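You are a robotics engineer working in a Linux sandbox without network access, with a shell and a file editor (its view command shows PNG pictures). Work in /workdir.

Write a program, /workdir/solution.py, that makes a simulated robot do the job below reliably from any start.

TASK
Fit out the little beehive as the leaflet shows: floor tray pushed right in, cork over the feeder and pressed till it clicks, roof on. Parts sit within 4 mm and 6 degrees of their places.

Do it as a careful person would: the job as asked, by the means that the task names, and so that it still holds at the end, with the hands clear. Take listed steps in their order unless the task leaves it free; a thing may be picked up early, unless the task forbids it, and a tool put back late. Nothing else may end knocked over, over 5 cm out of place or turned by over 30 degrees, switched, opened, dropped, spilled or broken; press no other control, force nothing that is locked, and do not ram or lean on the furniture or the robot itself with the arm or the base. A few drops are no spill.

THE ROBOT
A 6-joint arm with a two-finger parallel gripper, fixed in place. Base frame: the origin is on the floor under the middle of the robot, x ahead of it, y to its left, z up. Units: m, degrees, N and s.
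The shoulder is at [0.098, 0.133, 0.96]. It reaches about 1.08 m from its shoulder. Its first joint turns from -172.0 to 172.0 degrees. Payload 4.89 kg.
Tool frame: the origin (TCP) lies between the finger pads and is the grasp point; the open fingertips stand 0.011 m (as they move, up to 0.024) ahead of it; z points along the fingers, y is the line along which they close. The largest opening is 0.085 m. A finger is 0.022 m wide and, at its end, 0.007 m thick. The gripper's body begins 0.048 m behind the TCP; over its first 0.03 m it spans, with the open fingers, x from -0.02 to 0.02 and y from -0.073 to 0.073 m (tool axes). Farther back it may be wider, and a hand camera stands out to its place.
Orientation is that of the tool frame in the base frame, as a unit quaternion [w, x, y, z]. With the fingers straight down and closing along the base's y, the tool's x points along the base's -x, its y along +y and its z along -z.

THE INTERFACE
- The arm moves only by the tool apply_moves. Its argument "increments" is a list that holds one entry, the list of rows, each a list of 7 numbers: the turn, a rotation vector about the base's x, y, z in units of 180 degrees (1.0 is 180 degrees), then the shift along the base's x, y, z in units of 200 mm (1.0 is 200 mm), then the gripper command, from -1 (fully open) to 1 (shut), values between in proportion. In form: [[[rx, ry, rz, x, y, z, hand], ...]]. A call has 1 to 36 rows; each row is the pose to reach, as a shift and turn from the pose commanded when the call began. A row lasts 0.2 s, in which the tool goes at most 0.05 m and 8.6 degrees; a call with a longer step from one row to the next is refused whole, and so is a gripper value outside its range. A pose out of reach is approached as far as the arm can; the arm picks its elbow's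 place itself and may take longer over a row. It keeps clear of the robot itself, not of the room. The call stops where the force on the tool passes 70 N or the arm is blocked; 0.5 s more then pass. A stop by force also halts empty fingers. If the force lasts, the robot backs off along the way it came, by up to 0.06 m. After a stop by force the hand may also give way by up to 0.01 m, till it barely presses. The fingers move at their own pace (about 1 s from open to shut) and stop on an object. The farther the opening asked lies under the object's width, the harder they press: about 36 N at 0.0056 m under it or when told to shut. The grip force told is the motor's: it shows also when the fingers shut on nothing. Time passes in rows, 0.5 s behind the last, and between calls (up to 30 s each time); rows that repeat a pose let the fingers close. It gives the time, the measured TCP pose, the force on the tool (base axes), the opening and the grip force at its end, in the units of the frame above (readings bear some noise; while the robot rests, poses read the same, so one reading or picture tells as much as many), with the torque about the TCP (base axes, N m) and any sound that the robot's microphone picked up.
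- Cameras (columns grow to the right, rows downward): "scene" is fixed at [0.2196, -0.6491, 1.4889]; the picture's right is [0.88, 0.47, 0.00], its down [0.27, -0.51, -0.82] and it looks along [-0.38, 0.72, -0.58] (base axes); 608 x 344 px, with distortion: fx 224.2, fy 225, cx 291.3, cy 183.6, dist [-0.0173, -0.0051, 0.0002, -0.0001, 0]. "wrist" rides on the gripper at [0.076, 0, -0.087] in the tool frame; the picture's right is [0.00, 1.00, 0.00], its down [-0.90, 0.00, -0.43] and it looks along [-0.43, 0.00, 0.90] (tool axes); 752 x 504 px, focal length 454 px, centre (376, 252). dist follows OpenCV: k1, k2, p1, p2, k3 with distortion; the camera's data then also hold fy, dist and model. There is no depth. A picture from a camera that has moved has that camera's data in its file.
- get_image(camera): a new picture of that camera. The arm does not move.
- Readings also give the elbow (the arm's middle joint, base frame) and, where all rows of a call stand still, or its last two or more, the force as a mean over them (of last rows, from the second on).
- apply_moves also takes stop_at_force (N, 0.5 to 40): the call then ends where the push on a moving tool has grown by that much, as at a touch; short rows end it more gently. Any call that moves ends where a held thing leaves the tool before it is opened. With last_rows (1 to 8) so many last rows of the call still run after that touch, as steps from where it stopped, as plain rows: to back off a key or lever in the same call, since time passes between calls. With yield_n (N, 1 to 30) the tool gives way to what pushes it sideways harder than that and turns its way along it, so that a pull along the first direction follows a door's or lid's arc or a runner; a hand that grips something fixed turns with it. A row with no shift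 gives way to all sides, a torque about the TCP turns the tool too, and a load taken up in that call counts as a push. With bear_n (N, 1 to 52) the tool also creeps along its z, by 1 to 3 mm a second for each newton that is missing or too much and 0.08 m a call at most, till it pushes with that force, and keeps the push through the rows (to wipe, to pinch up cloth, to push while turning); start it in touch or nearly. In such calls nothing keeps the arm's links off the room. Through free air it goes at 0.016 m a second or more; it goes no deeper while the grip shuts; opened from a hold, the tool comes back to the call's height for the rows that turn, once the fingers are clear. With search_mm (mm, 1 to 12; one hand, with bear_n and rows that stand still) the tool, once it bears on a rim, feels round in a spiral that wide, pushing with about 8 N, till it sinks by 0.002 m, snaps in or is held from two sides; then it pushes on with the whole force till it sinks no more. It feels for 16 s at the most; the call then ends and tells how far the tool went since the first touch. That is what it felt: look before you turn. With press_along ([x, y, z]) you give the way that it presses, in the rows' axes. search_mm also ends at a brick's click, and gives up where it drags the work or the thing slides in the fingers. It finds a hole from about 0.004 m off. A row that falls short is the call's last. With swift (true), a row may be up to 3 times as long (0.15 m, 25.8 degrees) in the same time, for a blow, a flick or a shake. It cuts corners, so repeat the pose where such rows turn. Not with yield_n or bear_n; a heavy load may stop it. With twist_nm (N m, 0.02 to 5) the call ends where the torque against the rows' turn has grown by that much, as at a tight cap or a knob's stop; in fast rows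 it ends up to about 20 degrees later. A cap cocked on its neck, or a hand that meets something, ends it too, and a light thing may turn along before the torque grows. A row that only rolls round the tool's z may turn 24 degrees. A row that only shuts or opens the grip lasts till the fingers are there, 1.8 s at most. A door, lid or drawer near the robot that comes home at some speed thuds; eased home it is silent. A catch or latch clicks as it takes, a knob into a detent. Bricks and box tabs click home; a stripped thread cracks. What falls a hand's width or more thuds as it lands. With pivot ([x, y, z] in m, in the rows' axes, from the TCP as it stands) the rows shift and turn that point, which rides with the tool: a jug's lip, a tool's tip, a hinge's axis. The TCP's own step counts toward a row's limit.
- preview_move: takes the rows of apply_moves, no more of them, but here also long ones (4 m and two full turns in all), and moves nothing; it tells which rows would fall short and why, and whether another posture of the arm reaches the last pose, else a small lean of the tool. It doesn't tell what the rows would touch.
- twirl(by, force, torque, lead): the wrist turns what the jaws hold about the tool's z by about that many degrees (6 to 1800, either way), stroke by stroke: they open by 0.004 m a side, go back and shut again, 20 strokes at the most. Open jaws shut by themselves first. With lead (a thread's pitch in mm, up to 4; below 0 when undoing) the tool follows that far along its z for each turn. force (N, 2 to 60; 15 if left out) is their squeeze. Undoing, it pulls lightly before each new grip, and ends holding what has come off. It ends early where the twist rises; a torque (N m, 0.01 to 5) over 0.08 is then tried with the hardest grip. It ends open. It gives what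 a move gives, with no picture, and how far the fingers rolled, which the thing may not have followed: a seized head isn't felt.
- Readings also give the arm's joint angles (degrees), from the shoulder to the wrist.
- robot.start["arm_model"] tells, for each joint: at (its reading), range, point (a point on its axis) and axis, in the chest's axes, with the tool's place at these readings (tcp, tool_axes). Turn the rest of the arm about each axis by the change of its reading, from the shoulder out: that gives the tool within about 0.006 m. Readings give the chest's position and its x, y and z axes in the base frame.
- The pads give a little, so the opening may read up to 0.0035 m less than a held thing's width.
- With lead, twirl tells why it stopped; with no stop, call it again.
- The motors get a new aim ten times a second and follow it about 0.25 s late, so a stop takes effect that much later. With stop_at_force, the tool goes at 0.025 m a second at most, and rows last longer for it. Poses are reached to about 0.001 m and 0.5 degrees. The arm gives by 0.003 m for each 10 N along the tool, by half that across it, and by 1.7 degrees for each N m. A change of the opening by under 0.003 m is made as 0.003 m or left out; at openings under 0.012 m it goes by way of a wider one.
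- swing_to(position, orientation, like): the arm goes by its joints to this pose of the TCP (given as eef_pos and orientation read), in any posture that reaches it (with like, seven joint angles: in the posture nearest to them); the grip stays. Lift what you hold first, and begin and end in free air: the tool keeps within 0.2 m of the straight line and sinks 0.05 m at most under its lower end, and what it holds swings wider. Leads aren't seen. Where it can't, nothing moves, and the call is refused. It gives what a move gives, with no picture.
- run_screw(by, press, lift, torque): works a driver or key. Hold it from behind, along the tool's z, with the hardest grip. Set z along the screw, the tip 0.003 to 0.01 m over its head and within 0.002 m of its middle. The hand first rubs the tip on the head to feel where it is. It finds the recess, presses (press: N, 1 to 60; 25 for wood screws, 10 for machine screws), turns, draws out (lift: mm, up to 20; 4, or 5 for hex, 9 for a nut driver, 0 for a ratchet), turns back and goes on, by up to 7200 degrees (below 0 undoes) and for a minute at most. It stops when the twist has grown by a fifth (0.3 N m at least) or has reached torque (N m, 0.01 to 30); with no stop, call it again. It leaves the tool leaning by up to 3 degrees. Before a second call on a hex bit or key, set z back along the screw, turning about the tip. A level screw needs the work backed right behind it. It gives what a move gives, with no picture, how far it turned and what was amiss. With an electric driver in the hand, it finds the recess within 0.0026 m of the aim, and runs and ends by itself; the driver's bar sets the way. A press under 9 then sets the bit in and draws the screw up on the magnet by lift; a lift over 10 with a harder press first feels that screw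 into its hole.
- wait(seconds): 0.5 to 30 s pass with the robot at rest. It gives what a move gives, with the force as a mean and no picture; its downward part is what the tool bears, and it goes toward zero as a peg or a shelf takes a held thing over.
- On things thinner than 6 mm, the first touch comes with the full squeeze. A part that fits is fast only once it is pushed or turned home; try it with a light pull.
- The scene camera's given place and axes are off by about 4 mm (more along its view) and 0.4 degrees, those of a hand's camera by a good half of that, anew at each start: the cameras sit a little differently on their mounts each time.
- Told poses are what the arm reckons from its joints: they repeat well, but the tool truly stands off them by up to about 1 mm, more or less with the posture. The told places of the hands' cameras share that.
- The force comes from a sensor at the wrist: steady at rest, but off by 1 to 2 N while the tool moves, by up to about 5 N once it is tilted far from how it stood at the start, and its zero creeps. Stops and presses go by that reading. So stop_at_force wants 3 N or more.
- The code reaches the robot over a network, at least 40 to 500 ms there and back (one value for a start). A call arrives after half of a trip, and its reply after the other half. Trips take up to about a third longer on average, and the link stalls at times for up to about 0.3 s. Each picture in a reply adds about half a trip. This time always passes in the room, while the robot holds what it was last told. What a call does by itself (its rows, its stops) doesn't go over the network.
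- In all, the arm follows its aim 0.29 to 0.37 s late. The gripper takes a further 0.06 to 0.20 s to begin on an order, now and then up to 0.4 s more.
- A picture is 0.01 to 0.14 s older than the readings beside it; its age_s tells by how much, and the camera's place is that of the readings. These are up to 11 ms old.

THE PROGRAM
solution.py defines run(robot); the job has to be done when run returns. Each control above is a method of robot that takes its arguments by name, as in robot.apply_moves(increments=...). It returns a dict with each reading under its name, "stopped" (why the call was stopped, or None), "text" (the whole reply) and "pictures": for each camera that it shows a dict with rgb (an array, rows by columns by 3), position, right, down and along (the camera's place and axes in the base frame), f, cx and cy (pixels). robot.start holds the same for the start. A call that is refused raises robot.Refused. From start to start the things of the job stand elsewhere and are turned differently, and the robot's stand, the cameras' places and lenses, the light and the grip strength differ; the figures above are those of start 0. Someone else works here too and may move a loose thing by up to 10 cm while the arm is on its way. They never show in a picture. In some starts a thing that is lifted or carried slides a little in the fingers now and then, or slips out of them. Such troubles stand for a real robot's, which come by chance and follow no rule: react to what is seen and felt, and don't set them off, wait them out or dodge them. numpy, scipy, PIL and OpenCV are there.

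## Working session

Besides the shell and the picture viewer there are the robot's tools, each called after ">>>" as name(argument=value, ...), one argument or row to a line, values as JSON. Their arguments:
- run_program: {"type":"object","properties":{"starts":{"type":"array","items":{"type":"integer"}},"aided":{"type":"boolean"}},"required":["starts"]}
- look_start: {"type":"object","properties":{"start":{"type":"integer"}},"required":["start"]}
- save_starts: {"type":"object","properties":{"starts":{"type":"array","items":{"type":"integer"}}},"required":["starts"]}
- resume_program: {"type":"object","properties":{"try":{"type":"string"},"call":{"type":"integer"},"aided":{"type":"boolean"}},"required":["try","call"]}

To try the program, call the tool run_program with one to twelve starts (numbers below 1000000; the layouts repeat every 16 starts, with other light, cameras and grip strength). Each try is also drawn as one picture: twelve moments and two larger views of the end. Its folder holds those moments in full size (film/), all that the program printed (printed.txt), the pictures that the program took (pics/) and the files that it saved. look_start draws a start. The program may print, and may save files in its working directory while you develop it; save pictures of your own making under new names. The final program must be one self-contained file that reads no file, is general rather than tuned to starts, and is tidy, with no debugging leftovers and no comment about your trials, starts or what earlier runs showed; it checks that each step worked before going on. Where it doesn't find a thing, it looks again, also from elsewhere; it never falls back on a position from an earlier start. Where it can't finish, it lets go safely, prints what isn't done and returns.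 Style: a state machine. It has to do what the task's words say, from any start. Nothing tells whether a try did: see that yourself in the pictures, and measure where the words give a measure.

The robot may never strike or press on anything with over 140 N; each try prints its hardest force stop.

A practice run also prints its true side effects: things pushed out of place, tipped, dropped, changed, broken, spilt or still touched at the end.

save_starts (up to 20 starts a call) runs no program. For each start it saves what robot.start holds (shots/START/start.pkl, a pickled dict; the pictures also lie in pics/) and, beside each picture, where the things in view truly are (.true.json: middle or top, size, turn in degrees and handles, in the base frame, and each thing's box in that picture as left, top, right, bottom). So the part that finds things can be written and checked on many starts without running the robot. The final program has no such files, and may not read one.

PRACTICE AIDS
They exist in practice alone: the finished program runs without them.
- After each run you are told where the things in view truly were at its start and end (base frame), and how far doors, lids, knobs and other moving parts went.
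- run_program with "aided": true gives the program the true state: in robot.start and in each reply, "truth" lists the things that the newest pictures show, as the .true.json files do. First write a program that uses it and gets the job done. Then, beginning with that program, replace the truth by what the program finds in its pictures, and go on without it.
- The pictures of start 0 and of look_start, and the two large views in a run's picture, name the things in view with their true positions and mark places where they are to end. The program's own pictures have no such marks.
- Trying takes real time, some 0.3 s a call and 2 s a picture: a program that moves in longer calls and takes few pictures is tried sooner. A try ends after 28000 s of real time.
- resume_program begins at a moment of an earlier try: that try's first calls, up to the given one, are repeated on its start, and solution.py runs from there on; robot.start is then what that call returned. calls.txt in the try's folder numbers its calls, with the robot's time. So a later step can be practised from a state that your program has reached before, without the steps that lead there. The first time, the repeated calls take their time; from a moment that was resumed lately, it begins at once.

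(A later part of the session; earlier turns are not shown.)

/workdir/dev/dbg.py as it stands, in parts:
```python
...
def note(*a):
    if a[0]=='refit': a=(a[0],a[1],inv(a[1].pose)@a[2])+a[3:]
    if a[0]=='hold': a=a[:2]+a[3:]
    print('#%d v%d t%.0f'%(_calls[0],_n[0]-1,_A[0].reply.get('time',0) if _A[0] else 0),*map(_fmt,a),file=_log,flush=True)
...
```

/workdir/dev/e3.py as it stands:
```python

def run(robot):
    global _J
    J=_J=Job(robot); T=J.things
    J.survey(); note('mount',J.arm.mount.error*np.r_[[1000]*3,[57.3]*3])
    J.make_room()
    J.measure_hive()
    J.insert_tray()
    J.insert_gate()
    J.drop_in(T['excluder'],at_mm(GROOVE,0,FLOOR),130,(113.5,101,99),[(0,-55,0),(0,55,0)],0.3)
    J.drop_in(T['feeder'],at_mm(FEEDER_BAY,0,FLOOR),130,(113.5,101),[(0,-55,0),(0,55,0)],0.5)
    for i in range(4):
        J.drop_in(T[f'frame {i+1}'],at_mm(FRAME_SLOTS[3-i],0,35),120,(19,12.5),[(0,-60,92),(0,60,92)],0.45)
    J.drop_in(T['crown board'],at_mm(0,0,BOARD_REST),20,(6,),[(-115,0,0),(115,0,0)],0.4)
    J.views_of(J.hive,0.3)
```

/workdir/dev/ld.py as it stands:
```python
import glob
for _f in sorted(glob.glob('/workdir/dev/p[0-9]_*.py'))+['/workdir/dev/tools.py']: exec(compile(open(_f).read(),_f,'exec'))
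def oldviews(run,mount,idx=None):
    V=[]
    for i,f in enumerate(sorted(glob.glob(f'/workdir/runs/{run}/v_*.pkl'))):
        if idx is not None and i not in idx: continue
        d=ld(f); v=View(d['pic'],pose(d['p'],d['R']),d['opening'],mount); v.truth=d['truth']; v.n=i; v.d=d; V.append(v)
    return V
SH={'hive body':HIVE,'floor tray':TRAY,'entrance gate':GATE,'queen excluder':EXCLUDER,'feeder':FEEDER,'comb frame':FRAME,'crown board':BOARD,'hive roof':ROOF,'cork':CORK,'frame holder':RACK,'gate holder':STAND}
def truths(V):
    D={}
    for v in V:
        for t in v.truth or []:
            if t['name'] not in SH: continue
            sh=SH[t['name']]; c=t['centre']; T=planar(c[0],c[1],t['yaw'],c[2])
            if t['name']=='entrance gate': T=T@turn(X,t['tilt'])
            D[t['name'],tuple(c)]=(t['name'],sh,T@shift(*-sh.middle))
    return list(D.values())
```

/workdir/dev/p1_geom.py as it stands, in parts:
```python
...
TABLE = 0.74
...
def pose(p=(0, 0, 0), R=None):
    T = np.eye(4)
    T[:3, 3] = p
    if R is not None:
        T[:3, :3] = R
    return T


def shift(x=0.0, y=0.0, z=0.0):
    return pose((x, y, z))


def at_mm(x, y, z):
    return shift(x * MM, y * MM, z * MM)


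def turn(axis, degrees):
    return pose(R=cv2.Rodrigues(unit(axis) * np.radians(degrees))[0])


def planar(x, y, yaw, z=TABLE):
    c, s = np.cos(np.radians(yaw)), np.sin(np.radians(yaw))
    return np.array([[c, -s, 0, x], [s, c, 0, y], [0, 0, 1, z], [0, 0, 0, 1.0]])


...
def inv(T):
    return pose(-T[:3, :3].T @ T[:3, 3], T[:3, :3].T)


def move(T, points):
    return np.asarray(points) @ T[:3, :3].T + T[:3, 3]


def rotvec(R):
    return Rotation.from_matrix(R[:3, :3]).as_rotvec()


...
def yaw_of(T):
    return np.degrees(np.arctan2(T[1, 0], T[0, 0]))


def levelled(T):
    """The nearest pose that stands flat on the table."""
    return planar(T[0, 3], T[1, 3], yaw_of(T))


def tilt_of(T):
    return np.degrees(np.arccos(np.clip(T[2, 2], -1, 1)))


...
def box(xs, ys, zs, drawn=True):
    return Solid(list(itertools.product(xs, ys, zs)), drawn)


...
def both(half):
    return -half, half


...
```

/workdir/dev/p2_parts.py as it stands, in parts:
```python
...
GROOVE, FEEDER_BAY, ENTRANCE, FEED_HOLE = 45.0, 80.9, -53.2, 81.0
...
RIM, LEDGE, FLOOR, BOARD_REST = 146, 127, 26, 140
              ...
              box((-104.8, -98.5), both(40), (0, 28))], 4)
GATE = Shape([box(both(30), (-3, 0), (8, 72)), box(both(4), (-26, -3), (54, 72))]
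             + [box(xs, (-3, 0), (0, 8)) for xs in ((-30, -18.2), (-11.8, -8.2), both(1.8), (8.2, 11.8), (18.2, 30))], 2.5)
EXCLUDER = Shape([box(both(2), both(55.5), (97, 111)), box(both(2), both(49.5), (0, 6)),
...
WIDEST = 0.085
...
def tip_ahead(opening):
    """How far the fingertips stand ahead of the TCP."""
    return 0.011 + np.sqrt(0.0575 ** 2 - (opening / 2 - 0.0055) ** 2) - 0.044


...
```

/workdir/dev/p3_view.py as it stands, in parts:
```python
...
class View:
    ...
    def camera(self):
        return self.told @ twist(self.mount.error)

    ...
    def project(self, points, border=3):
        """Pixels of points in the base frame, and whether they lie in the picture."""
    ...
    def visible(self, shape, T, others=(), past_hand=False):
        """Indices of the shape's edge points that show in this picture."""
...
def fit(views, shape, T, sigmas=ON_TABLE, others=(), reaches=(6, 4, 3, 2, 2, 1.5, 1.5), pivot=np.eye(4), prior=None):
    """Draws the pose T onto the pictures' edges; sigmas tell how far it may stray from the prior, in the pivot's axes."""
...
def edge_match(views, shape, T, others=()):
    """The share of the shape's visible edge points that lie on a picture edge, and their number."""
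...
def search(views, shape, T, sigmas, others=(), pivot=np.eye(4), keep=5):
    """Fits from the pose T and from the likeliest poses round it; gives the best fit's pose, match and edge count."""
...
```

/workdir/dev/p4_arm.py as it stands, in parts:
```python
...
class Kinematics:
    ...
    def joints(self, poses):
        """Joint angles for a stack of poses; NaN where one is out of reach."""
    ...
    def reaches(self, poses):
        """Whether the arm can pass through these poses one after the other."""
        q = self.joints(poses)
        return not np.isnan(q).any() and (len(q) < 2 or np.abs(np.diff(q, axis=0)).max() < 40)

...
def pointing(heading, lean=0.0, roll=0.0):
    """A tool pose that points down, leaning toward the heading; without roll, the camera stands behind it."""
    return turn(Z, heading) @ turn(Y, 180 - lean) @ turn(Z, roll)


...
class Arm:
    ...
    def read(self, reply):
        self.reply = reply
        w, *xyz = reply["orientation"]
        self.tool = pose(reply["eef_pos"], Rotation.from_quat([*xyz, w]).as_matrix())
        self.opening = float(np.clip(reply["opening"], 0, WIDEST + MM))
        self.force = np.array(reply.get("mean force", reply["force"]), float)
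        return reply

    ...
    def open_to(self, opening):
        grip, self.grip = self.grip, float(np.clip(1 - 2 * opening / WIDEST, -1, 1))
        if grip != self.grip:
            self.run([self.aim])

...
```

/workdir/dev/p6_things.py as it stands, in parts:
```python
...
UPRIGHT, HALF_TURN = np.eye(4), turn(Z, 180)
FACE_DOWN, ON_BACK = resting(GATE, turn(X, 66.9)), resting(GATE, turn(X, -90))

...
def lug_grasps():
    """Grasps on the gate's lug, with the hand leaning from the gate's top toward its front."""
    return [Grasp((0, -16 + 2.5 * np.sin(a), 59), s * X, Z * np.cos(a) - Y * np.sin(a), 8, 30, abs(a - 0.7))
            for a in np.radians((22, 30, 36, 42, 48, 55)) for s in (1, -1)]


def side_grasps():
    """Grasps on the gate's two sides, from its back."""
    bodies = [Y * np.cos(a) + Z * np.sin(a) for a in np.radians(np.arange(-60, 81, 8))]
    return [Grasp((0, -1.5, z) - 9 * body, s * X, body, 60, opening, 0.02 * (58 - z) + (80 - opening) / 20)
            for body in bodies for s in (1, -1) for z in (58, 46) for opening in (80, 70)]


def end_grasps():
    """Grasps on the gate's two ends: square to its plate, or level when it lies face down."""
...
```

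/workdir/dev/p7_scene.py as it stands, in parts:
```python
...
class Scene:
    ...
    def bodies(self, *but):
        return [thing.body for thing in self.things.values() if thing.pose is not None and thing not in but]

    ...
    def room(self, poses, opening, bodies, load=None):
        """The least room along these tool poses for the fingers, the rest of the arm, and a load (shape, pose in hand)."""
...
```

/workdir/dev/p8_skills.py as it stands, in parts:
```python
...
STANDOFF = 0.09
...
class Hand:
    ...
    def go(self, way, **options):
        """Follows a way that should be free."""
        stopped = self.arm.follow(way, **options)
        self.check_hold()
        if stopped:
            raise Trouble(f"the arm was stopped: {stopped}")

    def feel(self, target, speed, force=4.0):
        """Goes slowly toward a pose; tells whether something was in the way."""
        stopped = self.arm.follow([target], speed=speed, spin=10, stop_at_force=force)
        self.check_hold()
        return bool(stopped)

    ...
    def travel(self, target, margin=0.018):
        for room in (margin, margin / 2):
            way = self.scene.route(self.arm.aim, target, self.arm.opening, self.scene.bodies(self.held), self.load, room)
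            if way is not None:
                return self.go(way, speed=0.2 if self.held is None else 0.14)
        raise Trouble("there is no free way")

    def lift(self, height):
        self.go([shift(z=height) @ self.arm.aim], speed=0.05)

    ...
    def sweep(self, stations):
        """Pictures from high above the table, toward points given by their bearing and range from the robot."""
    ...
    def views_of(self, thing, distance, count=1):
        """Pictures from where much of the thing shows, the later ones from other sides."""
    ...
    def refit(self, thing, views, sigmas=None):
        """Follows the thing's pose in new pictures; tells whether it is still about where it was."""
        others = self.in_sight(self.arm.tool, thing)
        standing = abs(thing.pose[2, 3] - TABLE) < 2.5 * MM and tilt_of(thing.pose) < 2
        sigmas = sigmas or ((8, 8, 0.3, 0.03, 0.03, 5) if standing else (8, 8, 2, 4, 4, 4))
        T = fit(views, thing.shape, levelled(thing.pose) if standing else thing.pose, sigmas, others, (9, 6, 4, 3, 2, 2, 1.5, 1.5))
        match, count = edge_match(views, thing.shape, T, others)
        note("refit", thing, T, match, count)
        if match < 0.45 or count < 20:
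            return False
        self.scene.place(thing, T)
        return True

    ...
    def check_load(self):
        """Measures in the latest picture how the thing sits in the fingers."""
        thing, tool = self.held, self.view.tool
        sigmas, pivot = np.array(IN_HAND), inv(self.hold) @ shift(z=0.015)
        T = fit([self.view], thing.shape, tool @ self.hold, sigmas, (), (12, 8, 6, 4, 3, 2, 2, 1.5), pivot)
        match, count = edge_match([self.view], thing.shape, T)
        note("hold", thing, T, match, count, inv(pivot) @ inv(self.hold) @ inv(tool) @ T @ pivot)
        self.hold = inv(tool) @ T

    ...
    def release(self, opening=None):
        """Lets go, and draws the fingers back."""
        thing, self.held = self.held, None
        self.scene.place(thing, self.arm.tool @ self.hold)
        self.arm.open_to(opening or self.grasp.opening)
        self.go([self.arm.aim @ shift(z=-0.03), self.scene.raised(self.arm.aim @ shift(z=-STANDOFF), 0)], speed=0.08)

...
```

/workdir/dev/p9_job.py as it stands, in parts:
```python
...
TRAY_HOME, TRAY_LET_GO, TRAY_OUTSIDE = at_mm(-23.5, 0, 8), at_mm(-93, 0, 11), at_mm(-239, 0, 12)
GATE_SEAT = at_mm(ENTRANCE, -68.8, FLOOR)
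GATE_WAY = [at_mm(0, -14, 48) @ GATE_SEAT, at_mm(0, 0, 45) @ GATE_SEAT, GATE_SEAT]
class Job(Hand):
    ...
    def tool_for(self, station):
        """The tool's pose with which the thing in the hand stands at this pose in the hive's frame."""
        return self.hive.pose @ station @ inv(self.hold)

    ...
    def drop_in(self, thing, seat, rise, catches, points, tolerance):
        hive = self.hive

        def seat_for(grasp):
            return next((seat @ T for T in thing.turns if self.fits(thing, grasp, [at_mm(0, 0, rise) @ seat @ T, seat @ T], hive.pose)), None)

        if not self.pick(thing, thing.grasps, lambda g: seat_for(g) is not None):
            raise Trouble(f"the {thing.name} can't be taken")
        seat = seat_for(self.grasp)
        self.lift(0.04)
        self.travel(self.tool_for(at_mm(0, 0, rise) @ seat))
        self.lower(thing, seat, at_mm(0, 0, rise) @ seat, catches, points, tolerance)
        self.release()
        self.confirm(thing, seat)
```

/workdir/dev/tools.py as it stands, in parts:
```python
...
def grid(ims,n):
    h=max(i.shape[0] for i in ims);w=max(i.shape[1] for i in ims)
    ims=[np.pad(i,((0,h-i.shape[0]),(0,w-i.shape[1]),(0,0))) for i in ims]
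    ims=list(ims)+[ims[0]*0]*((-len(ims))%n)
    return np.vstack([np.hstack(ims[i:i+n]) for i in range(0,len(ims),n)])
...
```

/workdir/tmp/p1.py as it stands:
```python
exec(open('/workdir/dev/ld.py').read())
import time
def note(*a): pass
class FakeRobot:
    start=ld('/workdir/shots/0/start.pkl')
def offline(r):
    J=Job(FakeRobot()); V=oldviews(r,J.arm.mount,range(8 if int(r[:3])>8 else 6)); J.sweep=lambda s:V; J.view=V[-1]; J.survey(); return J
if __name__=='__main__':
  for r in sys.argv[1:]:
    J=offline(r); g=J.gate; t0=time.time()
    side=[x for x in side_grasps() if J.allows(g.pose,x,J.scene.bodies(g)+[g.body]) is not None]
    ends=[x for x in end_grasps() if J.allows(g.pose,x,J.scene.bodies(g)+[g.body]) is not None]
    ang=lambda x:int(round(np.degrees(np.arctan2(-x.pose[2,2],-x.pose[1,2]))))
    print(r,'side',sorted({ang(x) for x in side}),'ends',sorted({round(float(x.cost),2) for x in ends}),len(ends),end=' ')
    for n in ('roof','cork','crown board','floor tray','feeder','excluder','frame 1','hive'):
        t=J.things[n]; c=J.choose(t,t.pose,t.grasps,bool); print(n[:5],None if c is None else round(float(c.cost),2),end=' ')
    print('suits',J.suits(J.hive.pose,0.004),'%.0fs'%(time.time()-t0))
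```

View /workdir/tmp/o.png

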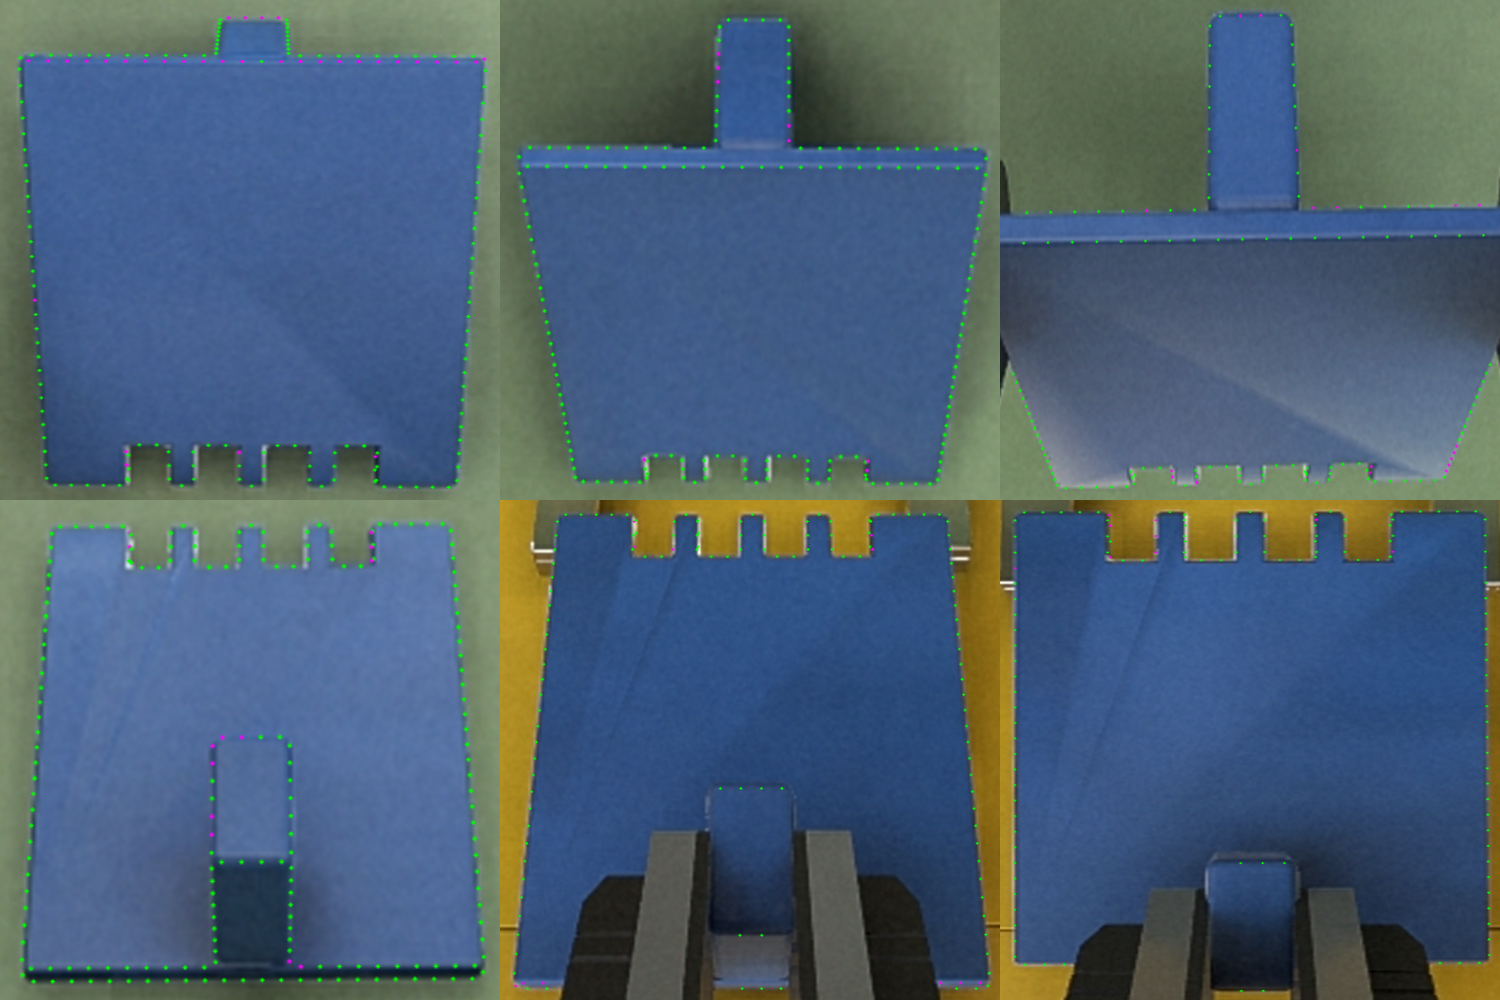

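```bash
cd /workdir; python3 - <<'E'
import re
def sub(f,a,b):
    s=open(f).read(); assert a in s,(f,a); open(f,'w').write(s.replace(a,b))
sub('dev/p2_parts.py','box(both(4), (-26, -3), (54, 72))','box(both(4.8), (-24.8, -3), (54.5, 72))')
sub('dev/p2_parts.py','(-11.8, -8.2), both(1.8), (8.2, 11.8)','(-12, -8.3), both(1.8), (8.3, 12)')
sub('dev/p6_things.py','turn(X, 66.9)','turn(X, 68)')
sub('dev/p6_things.py','Y * np.sin(a), 8, 30,','Y * np.sin(a), 10, 30,')
sub('dev/p8_skills.py','''        T = fit(views, thing.shape, levelled(thing.pose) if standing else thing.pose, sigmas, others, (9, 6, 4, 3, 2, 2, 1.5, 1.5))
        match, count = edge_match(views, thing.shape, T, others)
''','''        T, match, count = search(views, thing.shape, levelled(thing.pose) if standing else thing.pose, sigmas, others)
''')
sub('dev/p8_skills.py','(8, 8, 2, 4, 4, 4)','(6, 6, 6, 3, 3, 3)')
sub('dev/p8_skills.py','''        T = fit([self.view], thing.shape, tool @ self.hold, sigmas, (), (12, 8, 6, 4, 3, 2, 2, 1.5), pivot)
        match, count = edge_match([self.view], thing.shape, T)
''','''        T, match, count = search([self.view], thing.shape, tool @ self.hold, sigmas, (), pivot)
''')
sub('dev/p9_job.py','GATE_SEAT = at_mm(ENTRANCE, -68.8, FLOOR)','GATE_SEAT = at_mm(ENTRANCE, -68.3, FLOOR) @ turn(X, 0.8)')
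sub('dev/p9_job.py','''        self.lift(0.04)
        self.travel(self.tool_for(at_mm(0, 0, rise) @ seat))
''','''        self.lift(0.04)
        if thing.shape.radius > 0.1:
            self.refit(hive, self.views_of(hive, 0.35))
        self.travel(self.tool_for(at_mm(0, 0, rise) @ seat))
''')
s=open('dev/p9_job.py').read()
s+='''
    def press_cork(self):
        hive, cork = self.hive, self.things["cork"]
        self.arm.open_to(0)
        for roll in range(0, 360, 45):
            P = at_mm(FEED_HOLE, 0, 158) @ pointing(0, 0, roll) @ shift(z=-tip_ahead(0))
            if self.arm.kinematics.reaches([hive.pose @ P]) and abs(self.arm.kinematics.joints(hive.pose @ P)[0, 5]) < 100:
                break
        self.travel(hive.pose @ at_mm(0, 0, 40) @ P)
        self.go([hive.pose @ at_mm(0, 0, 12) @ P], speed=0.05)
        for force in (4, 12, 20, 30):
            note("press", force, self.feel(hive.pose @ at_mm(0, 0, -12) @ P, 0.005, force), inv(hive.pose @ P) @ self.arm.tool, self.arm.force)
        self.lift(0.08)
'''
open('dev/p9_job.py','w').write(s)
sub('dev/e3.py','''    J.views_of(J.hive,0.3)''','''    T['cork'].turns=[turn(Z,a) for a in range(0,360,30)]
    try: J.drop_in(T['cork'],at_mm(FEED_HOLE,0,143),25,(3,),[(0,0,0)],0.4)
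    except Trouble: J.release()
    J.press_cork()
    J.arm.open_to(WIDEST)
    J.views_of(J.hive,0.3,2)
    J.drop_in(T['roof'],at_mm(0,0,121),55,(25,),[(-120,0,0),(120,0,0)],0.5)
    J.views_of(J.hive,0.3,2)''')
E
dev/build.sh dev/dbg.py dev/e3.py
```

```text
1555 solution.py
```

>>> run_program(
  starts=[1],
  aided=true,
)

```text
start 1: the program crashed; ended at 301 s after 115 calls; force stops 0; side effects: none; picture: runs/013_start1/film.png
truly, at the start (base frame, m): hive body middle [0.69, 0.246, 0.813], turned -42.0 degrees; floor tray middle [0.418, 0.422, 0.754], turned -82.0 degrees; entrance gate middle [0.957, -0.17, 0.745], turned 42.0 degrees; queen excluder middle [0.874, -0.048, 0.803], turned -43.0 degrees; feeder middle [0.292, 0.615, 0.792], turned 101.0 degrees; comb frame middle [0.75, 0.067, 0.798], turned -43.0 degrees; comb frame middle [0.78, 0.039, 0.798], turned -43.0 degrees; comb frame middle [0.811, 0.01, 0.798], turned -43.0 degrees; comb frame middle [0.842, -0.018, 0.798], turned -43.0 degrees; crown board middle [0.587, 0.533, 0.751], turned -45.0 degrees; hive roof middle [0.972, 0.12, 0.778], turned -44.0 degrees; cork middle [1.065, -0.104, 0.75], turned 36.0 degrees
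truly, at the end (base frame, m): hive body middle [0.69, 0.245, 0.813], turned -42.0 degrees; entrance gate middle [0.605, 0.232, 0.802], turned -42.0 degrees; feeder middle [0.269, 0.551, 0.792], turned 100.0 degrees; comb frame middle [0.75, 0.067, 0.798], turned -43.0 degrees; comb frame middle [0.781, 0.039, 0.798], turned -43.0 degrees; comb frame middle [0.812, 0.01, 0.798], turned -43.0 degrees; comb frame middle [0.842, -0.019, 0.798], turned -43.0 degrees; crown board middle [0.587, 0.533, 0.751], turned -45.0 degrees; hive roof middle [0.972, 0.12, 0.778], turned -44.0 degrees; cork middle [1.065, -0.104, 0.75], turned 36.0 degrees; beeswax cake middle [0.523, 0.933, 0.755], turned -45.0 degrees
Traceback (most recent call last):
  File "solution.py", line 1544, in run
    J.drop_in(T['feeder'],at_mm(FEEDER_BAY,0,FLOOR),130,(113.5,101),[(0,-55,0),(0,55,0)],0.5)
    ~~~~~~~~~^^^^^^^^^^^^^^^^^^^^^^^^^^^^^^^^^^^^^^^^^^^^^^^^^^^^^^^^^^^^^^^^^^^^^^^^^^^^^^^^
  File "solution.py", line 1479, in drop_in
    if not self.pick(thing, thing.grasps, lambda g: seat_for(g) is not None):
           ~~~~~~~~~^^^^^^^^^^^^^^^^^^^^^^^^^^^^^^^^^^^^^^^^^^^^^^^^^^^^^^^^
  File "solution.py", line 1215, in pick
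    self.close_on(thing, grasp)
    ~~~~~~~~~~~~~^^^^^^^^^^^^^^
  File "solution.py", line 1232, in close_on
    raise Trouble(f"the fingers missed the {thing.name}")
<run_path>.Trouble: the fingers missed the feeder
```

```bash
cd /workdir; R=$(ls -d runs/* | tail -1); tail -n +20 $R/log.txt | cut -c1-200 | sed 's/the force on the tool changed by as much as was ask.*\] \[/F [/'
```

```text
#54 v16 t149 hold gate 0.9132 109 [0.1 -0.7 -0.3|0.4 -0.0 0.1]
#57 v16 t163    reply stopped in row 10: F [ 0.07 -0.04  0.03] 
#61 v17 t170 refit gate [0.2 -2.0 -1.2|-1.4 -0.2 0.5] 0.897 216
#61 v17 t170 grasp gate [0.0 7.3 62.7|89.3 -89.3 53.7] 0
#64 v18 t175 refit gate [-0.3 0.5 0.2|-0.1 0.2 -0.3] 0.8805 175
#65 v18 t178 settle 0 [0.093 0.274 0.075]
#67 v18 t183 grip gate 0.06 25.8 [-0.77 -0.03  1.22]
#69 v19 t185 hold gate 0.8715 138 [-0.3 -0.2 0.1|1.0 -1.0 -0.1]
#71 v19 t193    reply stopped in row 10: F [ 0.03  0.02 -0.18] 
#75 v20 t203 refit gate [0.5 0.9 -5.9|0.1 -0.1 0.4] 0.8885 244
#75 v20 t203 grasp gate [0.0 -28.9 78.8|-106.7 106.7 34.7] 0.07168
#78 v21 t211 refit gate [-0.6 0.3 -0.5|0.9 0.1 -0.3] 0.8879 195
#79 v21 t214 settle 0 [0.265 0.137 0.267]
#81 v21 t218 grip gate 0.0099 25.3 [ 0.3  -1.15  0.66]
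#84 v22 t227 hold gate 0.9056 119 [-1.1 -0.4 0.8|-0.2 1.0 0.1]
#84 v22 t227 refit hive [-0.5 0.5 0.2|0.0 -0.0 0.4] 0.7285 339
#86 v22 t231 settle 1 [0.229 0.224 0.134]
#87 v22 t236    reply stopped in row 22: F [-0.07  0.   -0.01] 
#87 v22 t236 lowered gate [-0.5 0.4 0.5|0.3 0.1 0.1] [-0.3  0.1  1. ]
#90 v23 t240 refit hive [0.0 -0.4 0.3|0.0 -0.0 -0.0] 0.7794 450
#90 v23 t240 refit gate [-0.0 1.0 -0.6|0.1 -0.3 -0.3] 0.8619 144
#90 v23 t240 sits gate [-0.0 1.0 -0.6|0.1 -0.3 -0.3]
#90 v23 t240 grasp excluder [0.0 0.0 119.4|127.3 -127.3 0.0] 0
#93 v24 t246 refit excluder [2.4 1.5 -1.6|-0.0 -0.2 0.0] 0.9543 139
#94 v24 t249 settle 0 [0.004 0.043 0.503]
#96 v24 t254 grip excluder 0.0045 22.4 [-1.04  0.43  0.99]
#99 v25 t260 hold excluder 0.8032 70 [0.5 0.1 -1.7|-1.8 1.1 0.0]
#99 v25 t260 refit hive [0.1 0.3 -0.1|-0.0 0.0 -0.3] 0.8458 411
#103 v25 t268 settle 3 [0.197 0.304 0.153]
#105 v25 t278    reply stopped in row 7: F [0.14 0.1  0.01] 
#105 v25 t278 lowered excluder [-0.3 -0.0 0.5|-0.1 0.0 -0.0] [-0.8  0.3  1.8]
#108 v26 t282 refit hive [-0.1 -0.3 -0.1|-0.0 -0.0 0.0] 0.8184 380
#108 v26 t282 refit excluder [0.6 0.1 -0.7|-0.8 -0.0 0.1] 0.9258 135
#108 v26 t282 sits excluder [0.6 0.1 -0.7|-0.8 -0.0 0.1]
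#108 v26 t282 grasp feeder [0.0 0.0 106.5|0.0 180.0 0.0] 0
#111 v27 t289 refit feeder [-0.0 0.5 -0.4|0.0 0.0 -0.0] 0.8617 257
#112 v27 t292 settle 0 [0.03  0.341 0.189]
#114 v27 t296 grip feeder 0 21.2 [-0.37 -0.27  0.65]
```

```bash
cd /workdir
cat > tmp/s2.py <<'E'
import sys
runs=sys.argv[1:]; sys.argv=['x']
exec(open('/workdir/tmp/p1.py').read().split("if __name__")[0])
ims=[]
for r in runs:
    J=offline(r); g=J.gate; K=J.arm.kinematics; B=J.scene.bodies(g)+[g.body]
    p=g.middle; up=g.pose[:3,2]
    print(r,'r',round(np.hypot(*(p-K.shoulder)[:2]),3),'bearing',round(np.degrees(np.arctan2(*(p-K.shoulder)[1::-1]))),'top heading',round(np.degrees(np.arctan2(up[1],up[0]))),'tilt',round(tilt_of(g.pose)))
    for x in side_grasps():
        if x.cost>0.5 or x.cost==0: continue
        at=g.pose@x.pose; q=K.joints([at@shift(z=-STANDOFF),at,shift(z=.04)@at])
        if not np.isnan(q[1]).any():
            print('  ',int(round(np.degrees(np.arctan2(-x.pose[2,2],-x.pose[1,2])))),'lean',round(tilt_of(at@turn(X,180))),q[:,2].round(),q[1,3:].round(),(J.scene.room([at],x.opening,B)*1000).round(1))
    v=max(J.sweep(0),key=lambda v:len(v.visible(*g.body))/np.linalg.norm(v.camera[:3,3]-p)); uv=v.project(p)[0].astype(int)
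    im=np.pad(v.rgb,((150,150),(150,150),(0,0)))[uv[1]+50:uv[1]+250,uv[0]+50:uv[0]+250]; ims.append(cv2.resize(im,(375,375),interpolation=cv2.INTER_CUBIC))
sv(grid(ims,4))
E
python3 tmp/s2.py 009_start0 008_start19 008_start25 008_start31
```

```text
009_start0 r 0.979 bearing 3 top heading -43 tilt 68
   -44 lean 66 [48. 24. 29.] [172. 132.  24.] [   5.   -55.1 1000. ]
   -44 lean 66 [50. 27. 32.] [174. 133.  24.] [   7.8  -57.1 1000. ]
   -44 lean 66 [48. 24. 29.] [ 172.  132. -156.] [   5.   -55.1 1000. ]
   -44 lean 66 [50. 27. 32.] [ 174.  133. -156.] [   7.8  -57.1 1000. ]
   -36 lean 58 [51. 31. 34.] [164. 128.  29.] [   5.   -51.8 1000. ]
   -36 lean 58 [53. 34. 36.] [166. 128.  30.] [   8.3  -54.1 1000. ]
   -36 lean 58 [51. 31. 34.] [ 164.  128. -151.] [   5.   -51.8 1000. ]
   -36 lean 58 [53. 34. 36.] [ 166.  128. -150.] [   8.3  -54.1 1000. ]
   -28 lean 50 [51. 32. 34.] [154. 123.  33.] [   5.  -46. 1000.]
   -28 lean 50 [53. 35. 37.] [156. 123.  34.] [   9.   -45.9 1000. ]
   -28 lean 50 [51. 32. 34.] [ 154.  123. -147.] [   5.  -46. 1000.]
   -28 lean 50 [53. 35. 37.] [ 156.  123. -146.] [   9.   -45.9 1000. ]
   -20 lean 42 [47. 30. 32.] [143. 118.  36.] [   5.   -40.8 1000. ]
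   -20 lean 42 [49. 34. 35.] [145. 118.  36.] [   9.8  -45.  1000. ]
   -20 lean 42 [47. 30. 32.] [ 143.  118. -144.] [   5.   -17.3 1000. ]
   -20 lean 42 [49. 34. 35.] [ 145.  118. -144.] [   9.8  -21.2 1000. ]
   -12 lean 34 [40. 25. 25.] [132. 112.  38.] [   5.   -30.6 1000. ]
   -12 lean 34 [43. 29. 30.] [134. 113.  38.] [  10.   -30.4 1000. ]
   -12 lean 34 [40. 25. 25.] [ 132.  112. -142.] [   5.     0.7 1000. ]
   -12 lean 34 [43. 29. 30.] [ 134.  113. -142.] [  10.    -7.8 1000. ]
   -4 lean 26 [33. 20. 19.] [121. 107.  39.] [  10.   -27.9 1000. ]
   -4 lean 26 [33. 20. 19.] [ 121.  107. -141.] [  10.     1.6 1000. ]
008_start19 r 0.982 bearing -19 top heading -120 tilt 67
008_start25 r 1.027 bearing -16 top heading 44 tilt 67
008_start31 r 0.99 bearing -11 top heading -27 tilt 67
   -60 lean 83 [nan 30. 36.] [208. 101.   0.] [   5.   -98.8 1000. ]
   -60 lean 83 [nan 34. 40.] [211. 101.   0.] [   7.3 -103.5 1000. ]
   -52 lean 75 [nan 39. 43.] [202. 101.   2.] [   5.   -61.6 1000. ]
   -52 lean 75 [nan 42. 46.] [205. 101.   2.] [   7.6  -66.3 1000. ]
   -44 lean 67 [69. 44. 47.] [194. 100.   3.] [   5.   -51.7 1000. ]
   -44 lean 67 [71. 47. 50.] [196. 100.   3.] [   8.   -57.3 1000. ]
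   -36 lean 59 [69. 46. 48.] [184. 100.   4.] [   5.   -46.3 1000. ]
   -36 lean 59 [72. 49. 52.] [186. 100.   4.] [   8.6  -56.8 1000. ]
   -28 lean 51 [67. 45. 47.] [173.  99.   6.] [   5.   -43.2 1000. ]
   -28 lean 51 [70. 49. 51.] [175.  99.   6.] [   9.2  -52.  1000. ]
   -20 lean 43 [62. 42. 44.] [161.  98.   7.] [   5.   -25.2 1000. ]
   -20 lean 43 [65. 46. 47.] [163.  98.   7.] [  10.   -26.2 1000. ]
   -12 lean 35 [54. 36. 37.] [147.  97.   7.] [   5.     0.5 1000. ]
   -12 lean 35 [58. 41. 41.] [150.  97.   7.] [  10.    -4.2 1000. ]
   -4 lean 27 [43. 25. 25.] [131.  95.   8.] [   5.    23.5 1000. ]
   -4 lean 27 [47. 31. 31.] [134.  95.   8.] [  10.    15.4 1000. ]
```

View /workdir/tmp/o.png

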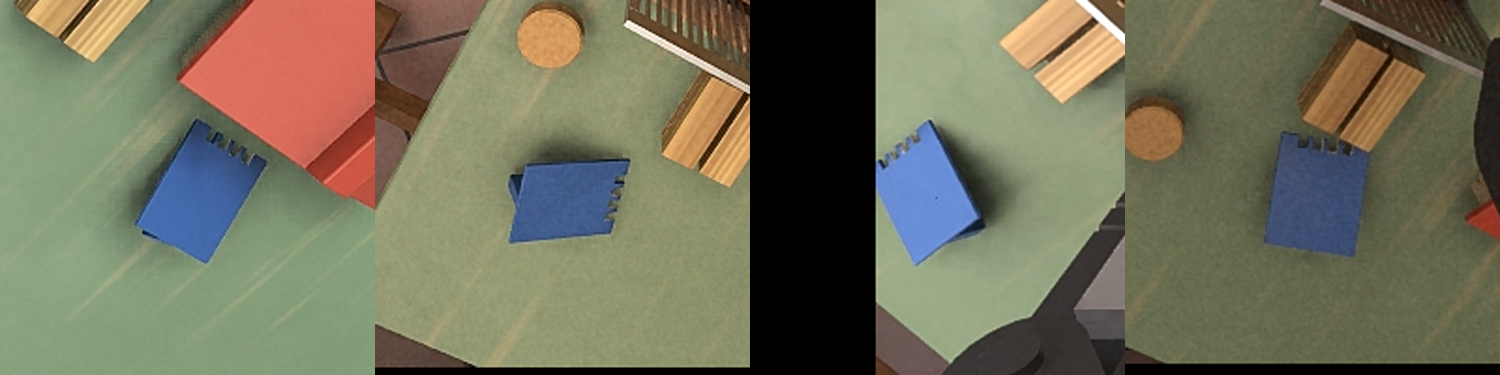

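```bash
cd /workdir; cat > tmp/s3.py <<'E'
import sys
runs=sys.argv[1:]; sys.argv=['x']
exec(open('/workdir/tmp/p1.py').read().split("if __name__")[0])
for r in runs:
    J=offline(r); g=J.gate; K=J.arm.kinematics; B=J.scene.bodies(g)+[g.body]
    print(r, 'low z',(move(g.pose,GATE.corners)[:,2].min()-TABLE)*1000, np.degrees(rotvec(inv(FACE_DOWN)@inv(planar(0,0,yaw_of(g.pose)))@g.pose)))
    for x in end_grasps()[-18:]:
        at=g.pose@x.pose; q=K.joints([at@shift(z=-STANDOFF),at,shift(z=.04)@at])
        if not np.isnan(q[1]).any():
            print('  lean',round(tilt_of(at@turn(X,180))),q[:,2].round(),q[1,3:].round(),(J.scene.room([at],x.opening,B)*1000).round(1)[:2],(J.scene.room([at],x.opening,[])*1000).round(1)[:2],(J.scene.room([at@shift(z=-.09)],x.opening,B)*1000).round(1)[:2])
E
python3 tmp/s3.py 009_start0 008_start19 008_start25 008_start31
```

```text
009_start0 low z -0.5203502793768022 [-0.029  -0.0141  0.0349]
  lean 45 [57. 43. 44.] [143.  52. -53.] [-2.8 -9.5] [ 4.3 -1.7] [34.1 37. ]
  lean 45 [57. 43. 44.] [143.  52. 127.] [-2.8 -9.5] [ 4.3 26.2] [34.1 43.6]
  lean 35 [49. 37. 37.] [131.  60. -54.] [-2.9 -9.6] [ 4.6 20.6] [38.8 61. ]
  lean 35 [49. 37. 37.] [131.  60. 126.] [-2.9 -9.6] [ 4.6 31.5] [38.8 61. ]
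  lean 25 [37. 25. 25.] [118.  69. -55.] [-2.9 -9.7] [ 4.7 35.6] [31.7 50.5]
  lean 25 [37. 25. 25.] [118.  69. 125.] [-2.9 -9.7] [ 4.7 35.6] [31.7 50.5]
008_start19 low z -1.768592198791108 [-0.8187  0.0918 -0.2226]
  lean 45 [72. 53. 55.] [170.  93.   2.] [  3.1 -29. ] [ 3.1 -1.6] [ 34.7 -20.4]
  lean 35 [63. 47. 48.] [154.  92.   2.] [  3.4 -11.8] [ 3.4 20.6] [ 38.8 -23.5]
  lean 25 [50. 36. 36.] [135.  92.   2.] [ 3.5 14.1] [ 3.5 34.4] [46.1  4.9]
  lean 15 [27. 13. nan] [111.  91.   2.] [ 3.3 20.3] [ 3.3 37.2] [50.9 28.5]
008_start25 low z -2.178440682345295 [-0.722   0.0352 -0.0855]
  lean 35 [42. 16. 18.] [ 135.  104. -158.] [  2.9 -10.6] [ 2.9 29.6] [38.8 61. ]
  lean 35 [42. 16. 18.] [135. 104.  22.] [  2.9 -10.6] [ 2.9 19.3] [38.8 35. ]
  lean 45 [51. 27. 29.] [ 153.  108. -160.] [  2.6 -48.9] [ 2.6 24.3] [34.7 12.5]
  lean 45 [51. 27. 29.] [153. 108.  20.] [  2.6 -48.9] [ 2.6 -3. ] [34.7 12.5]
008_start31 low z -0.682527427912305 [-1.093   0.4968 -1.1967]
```

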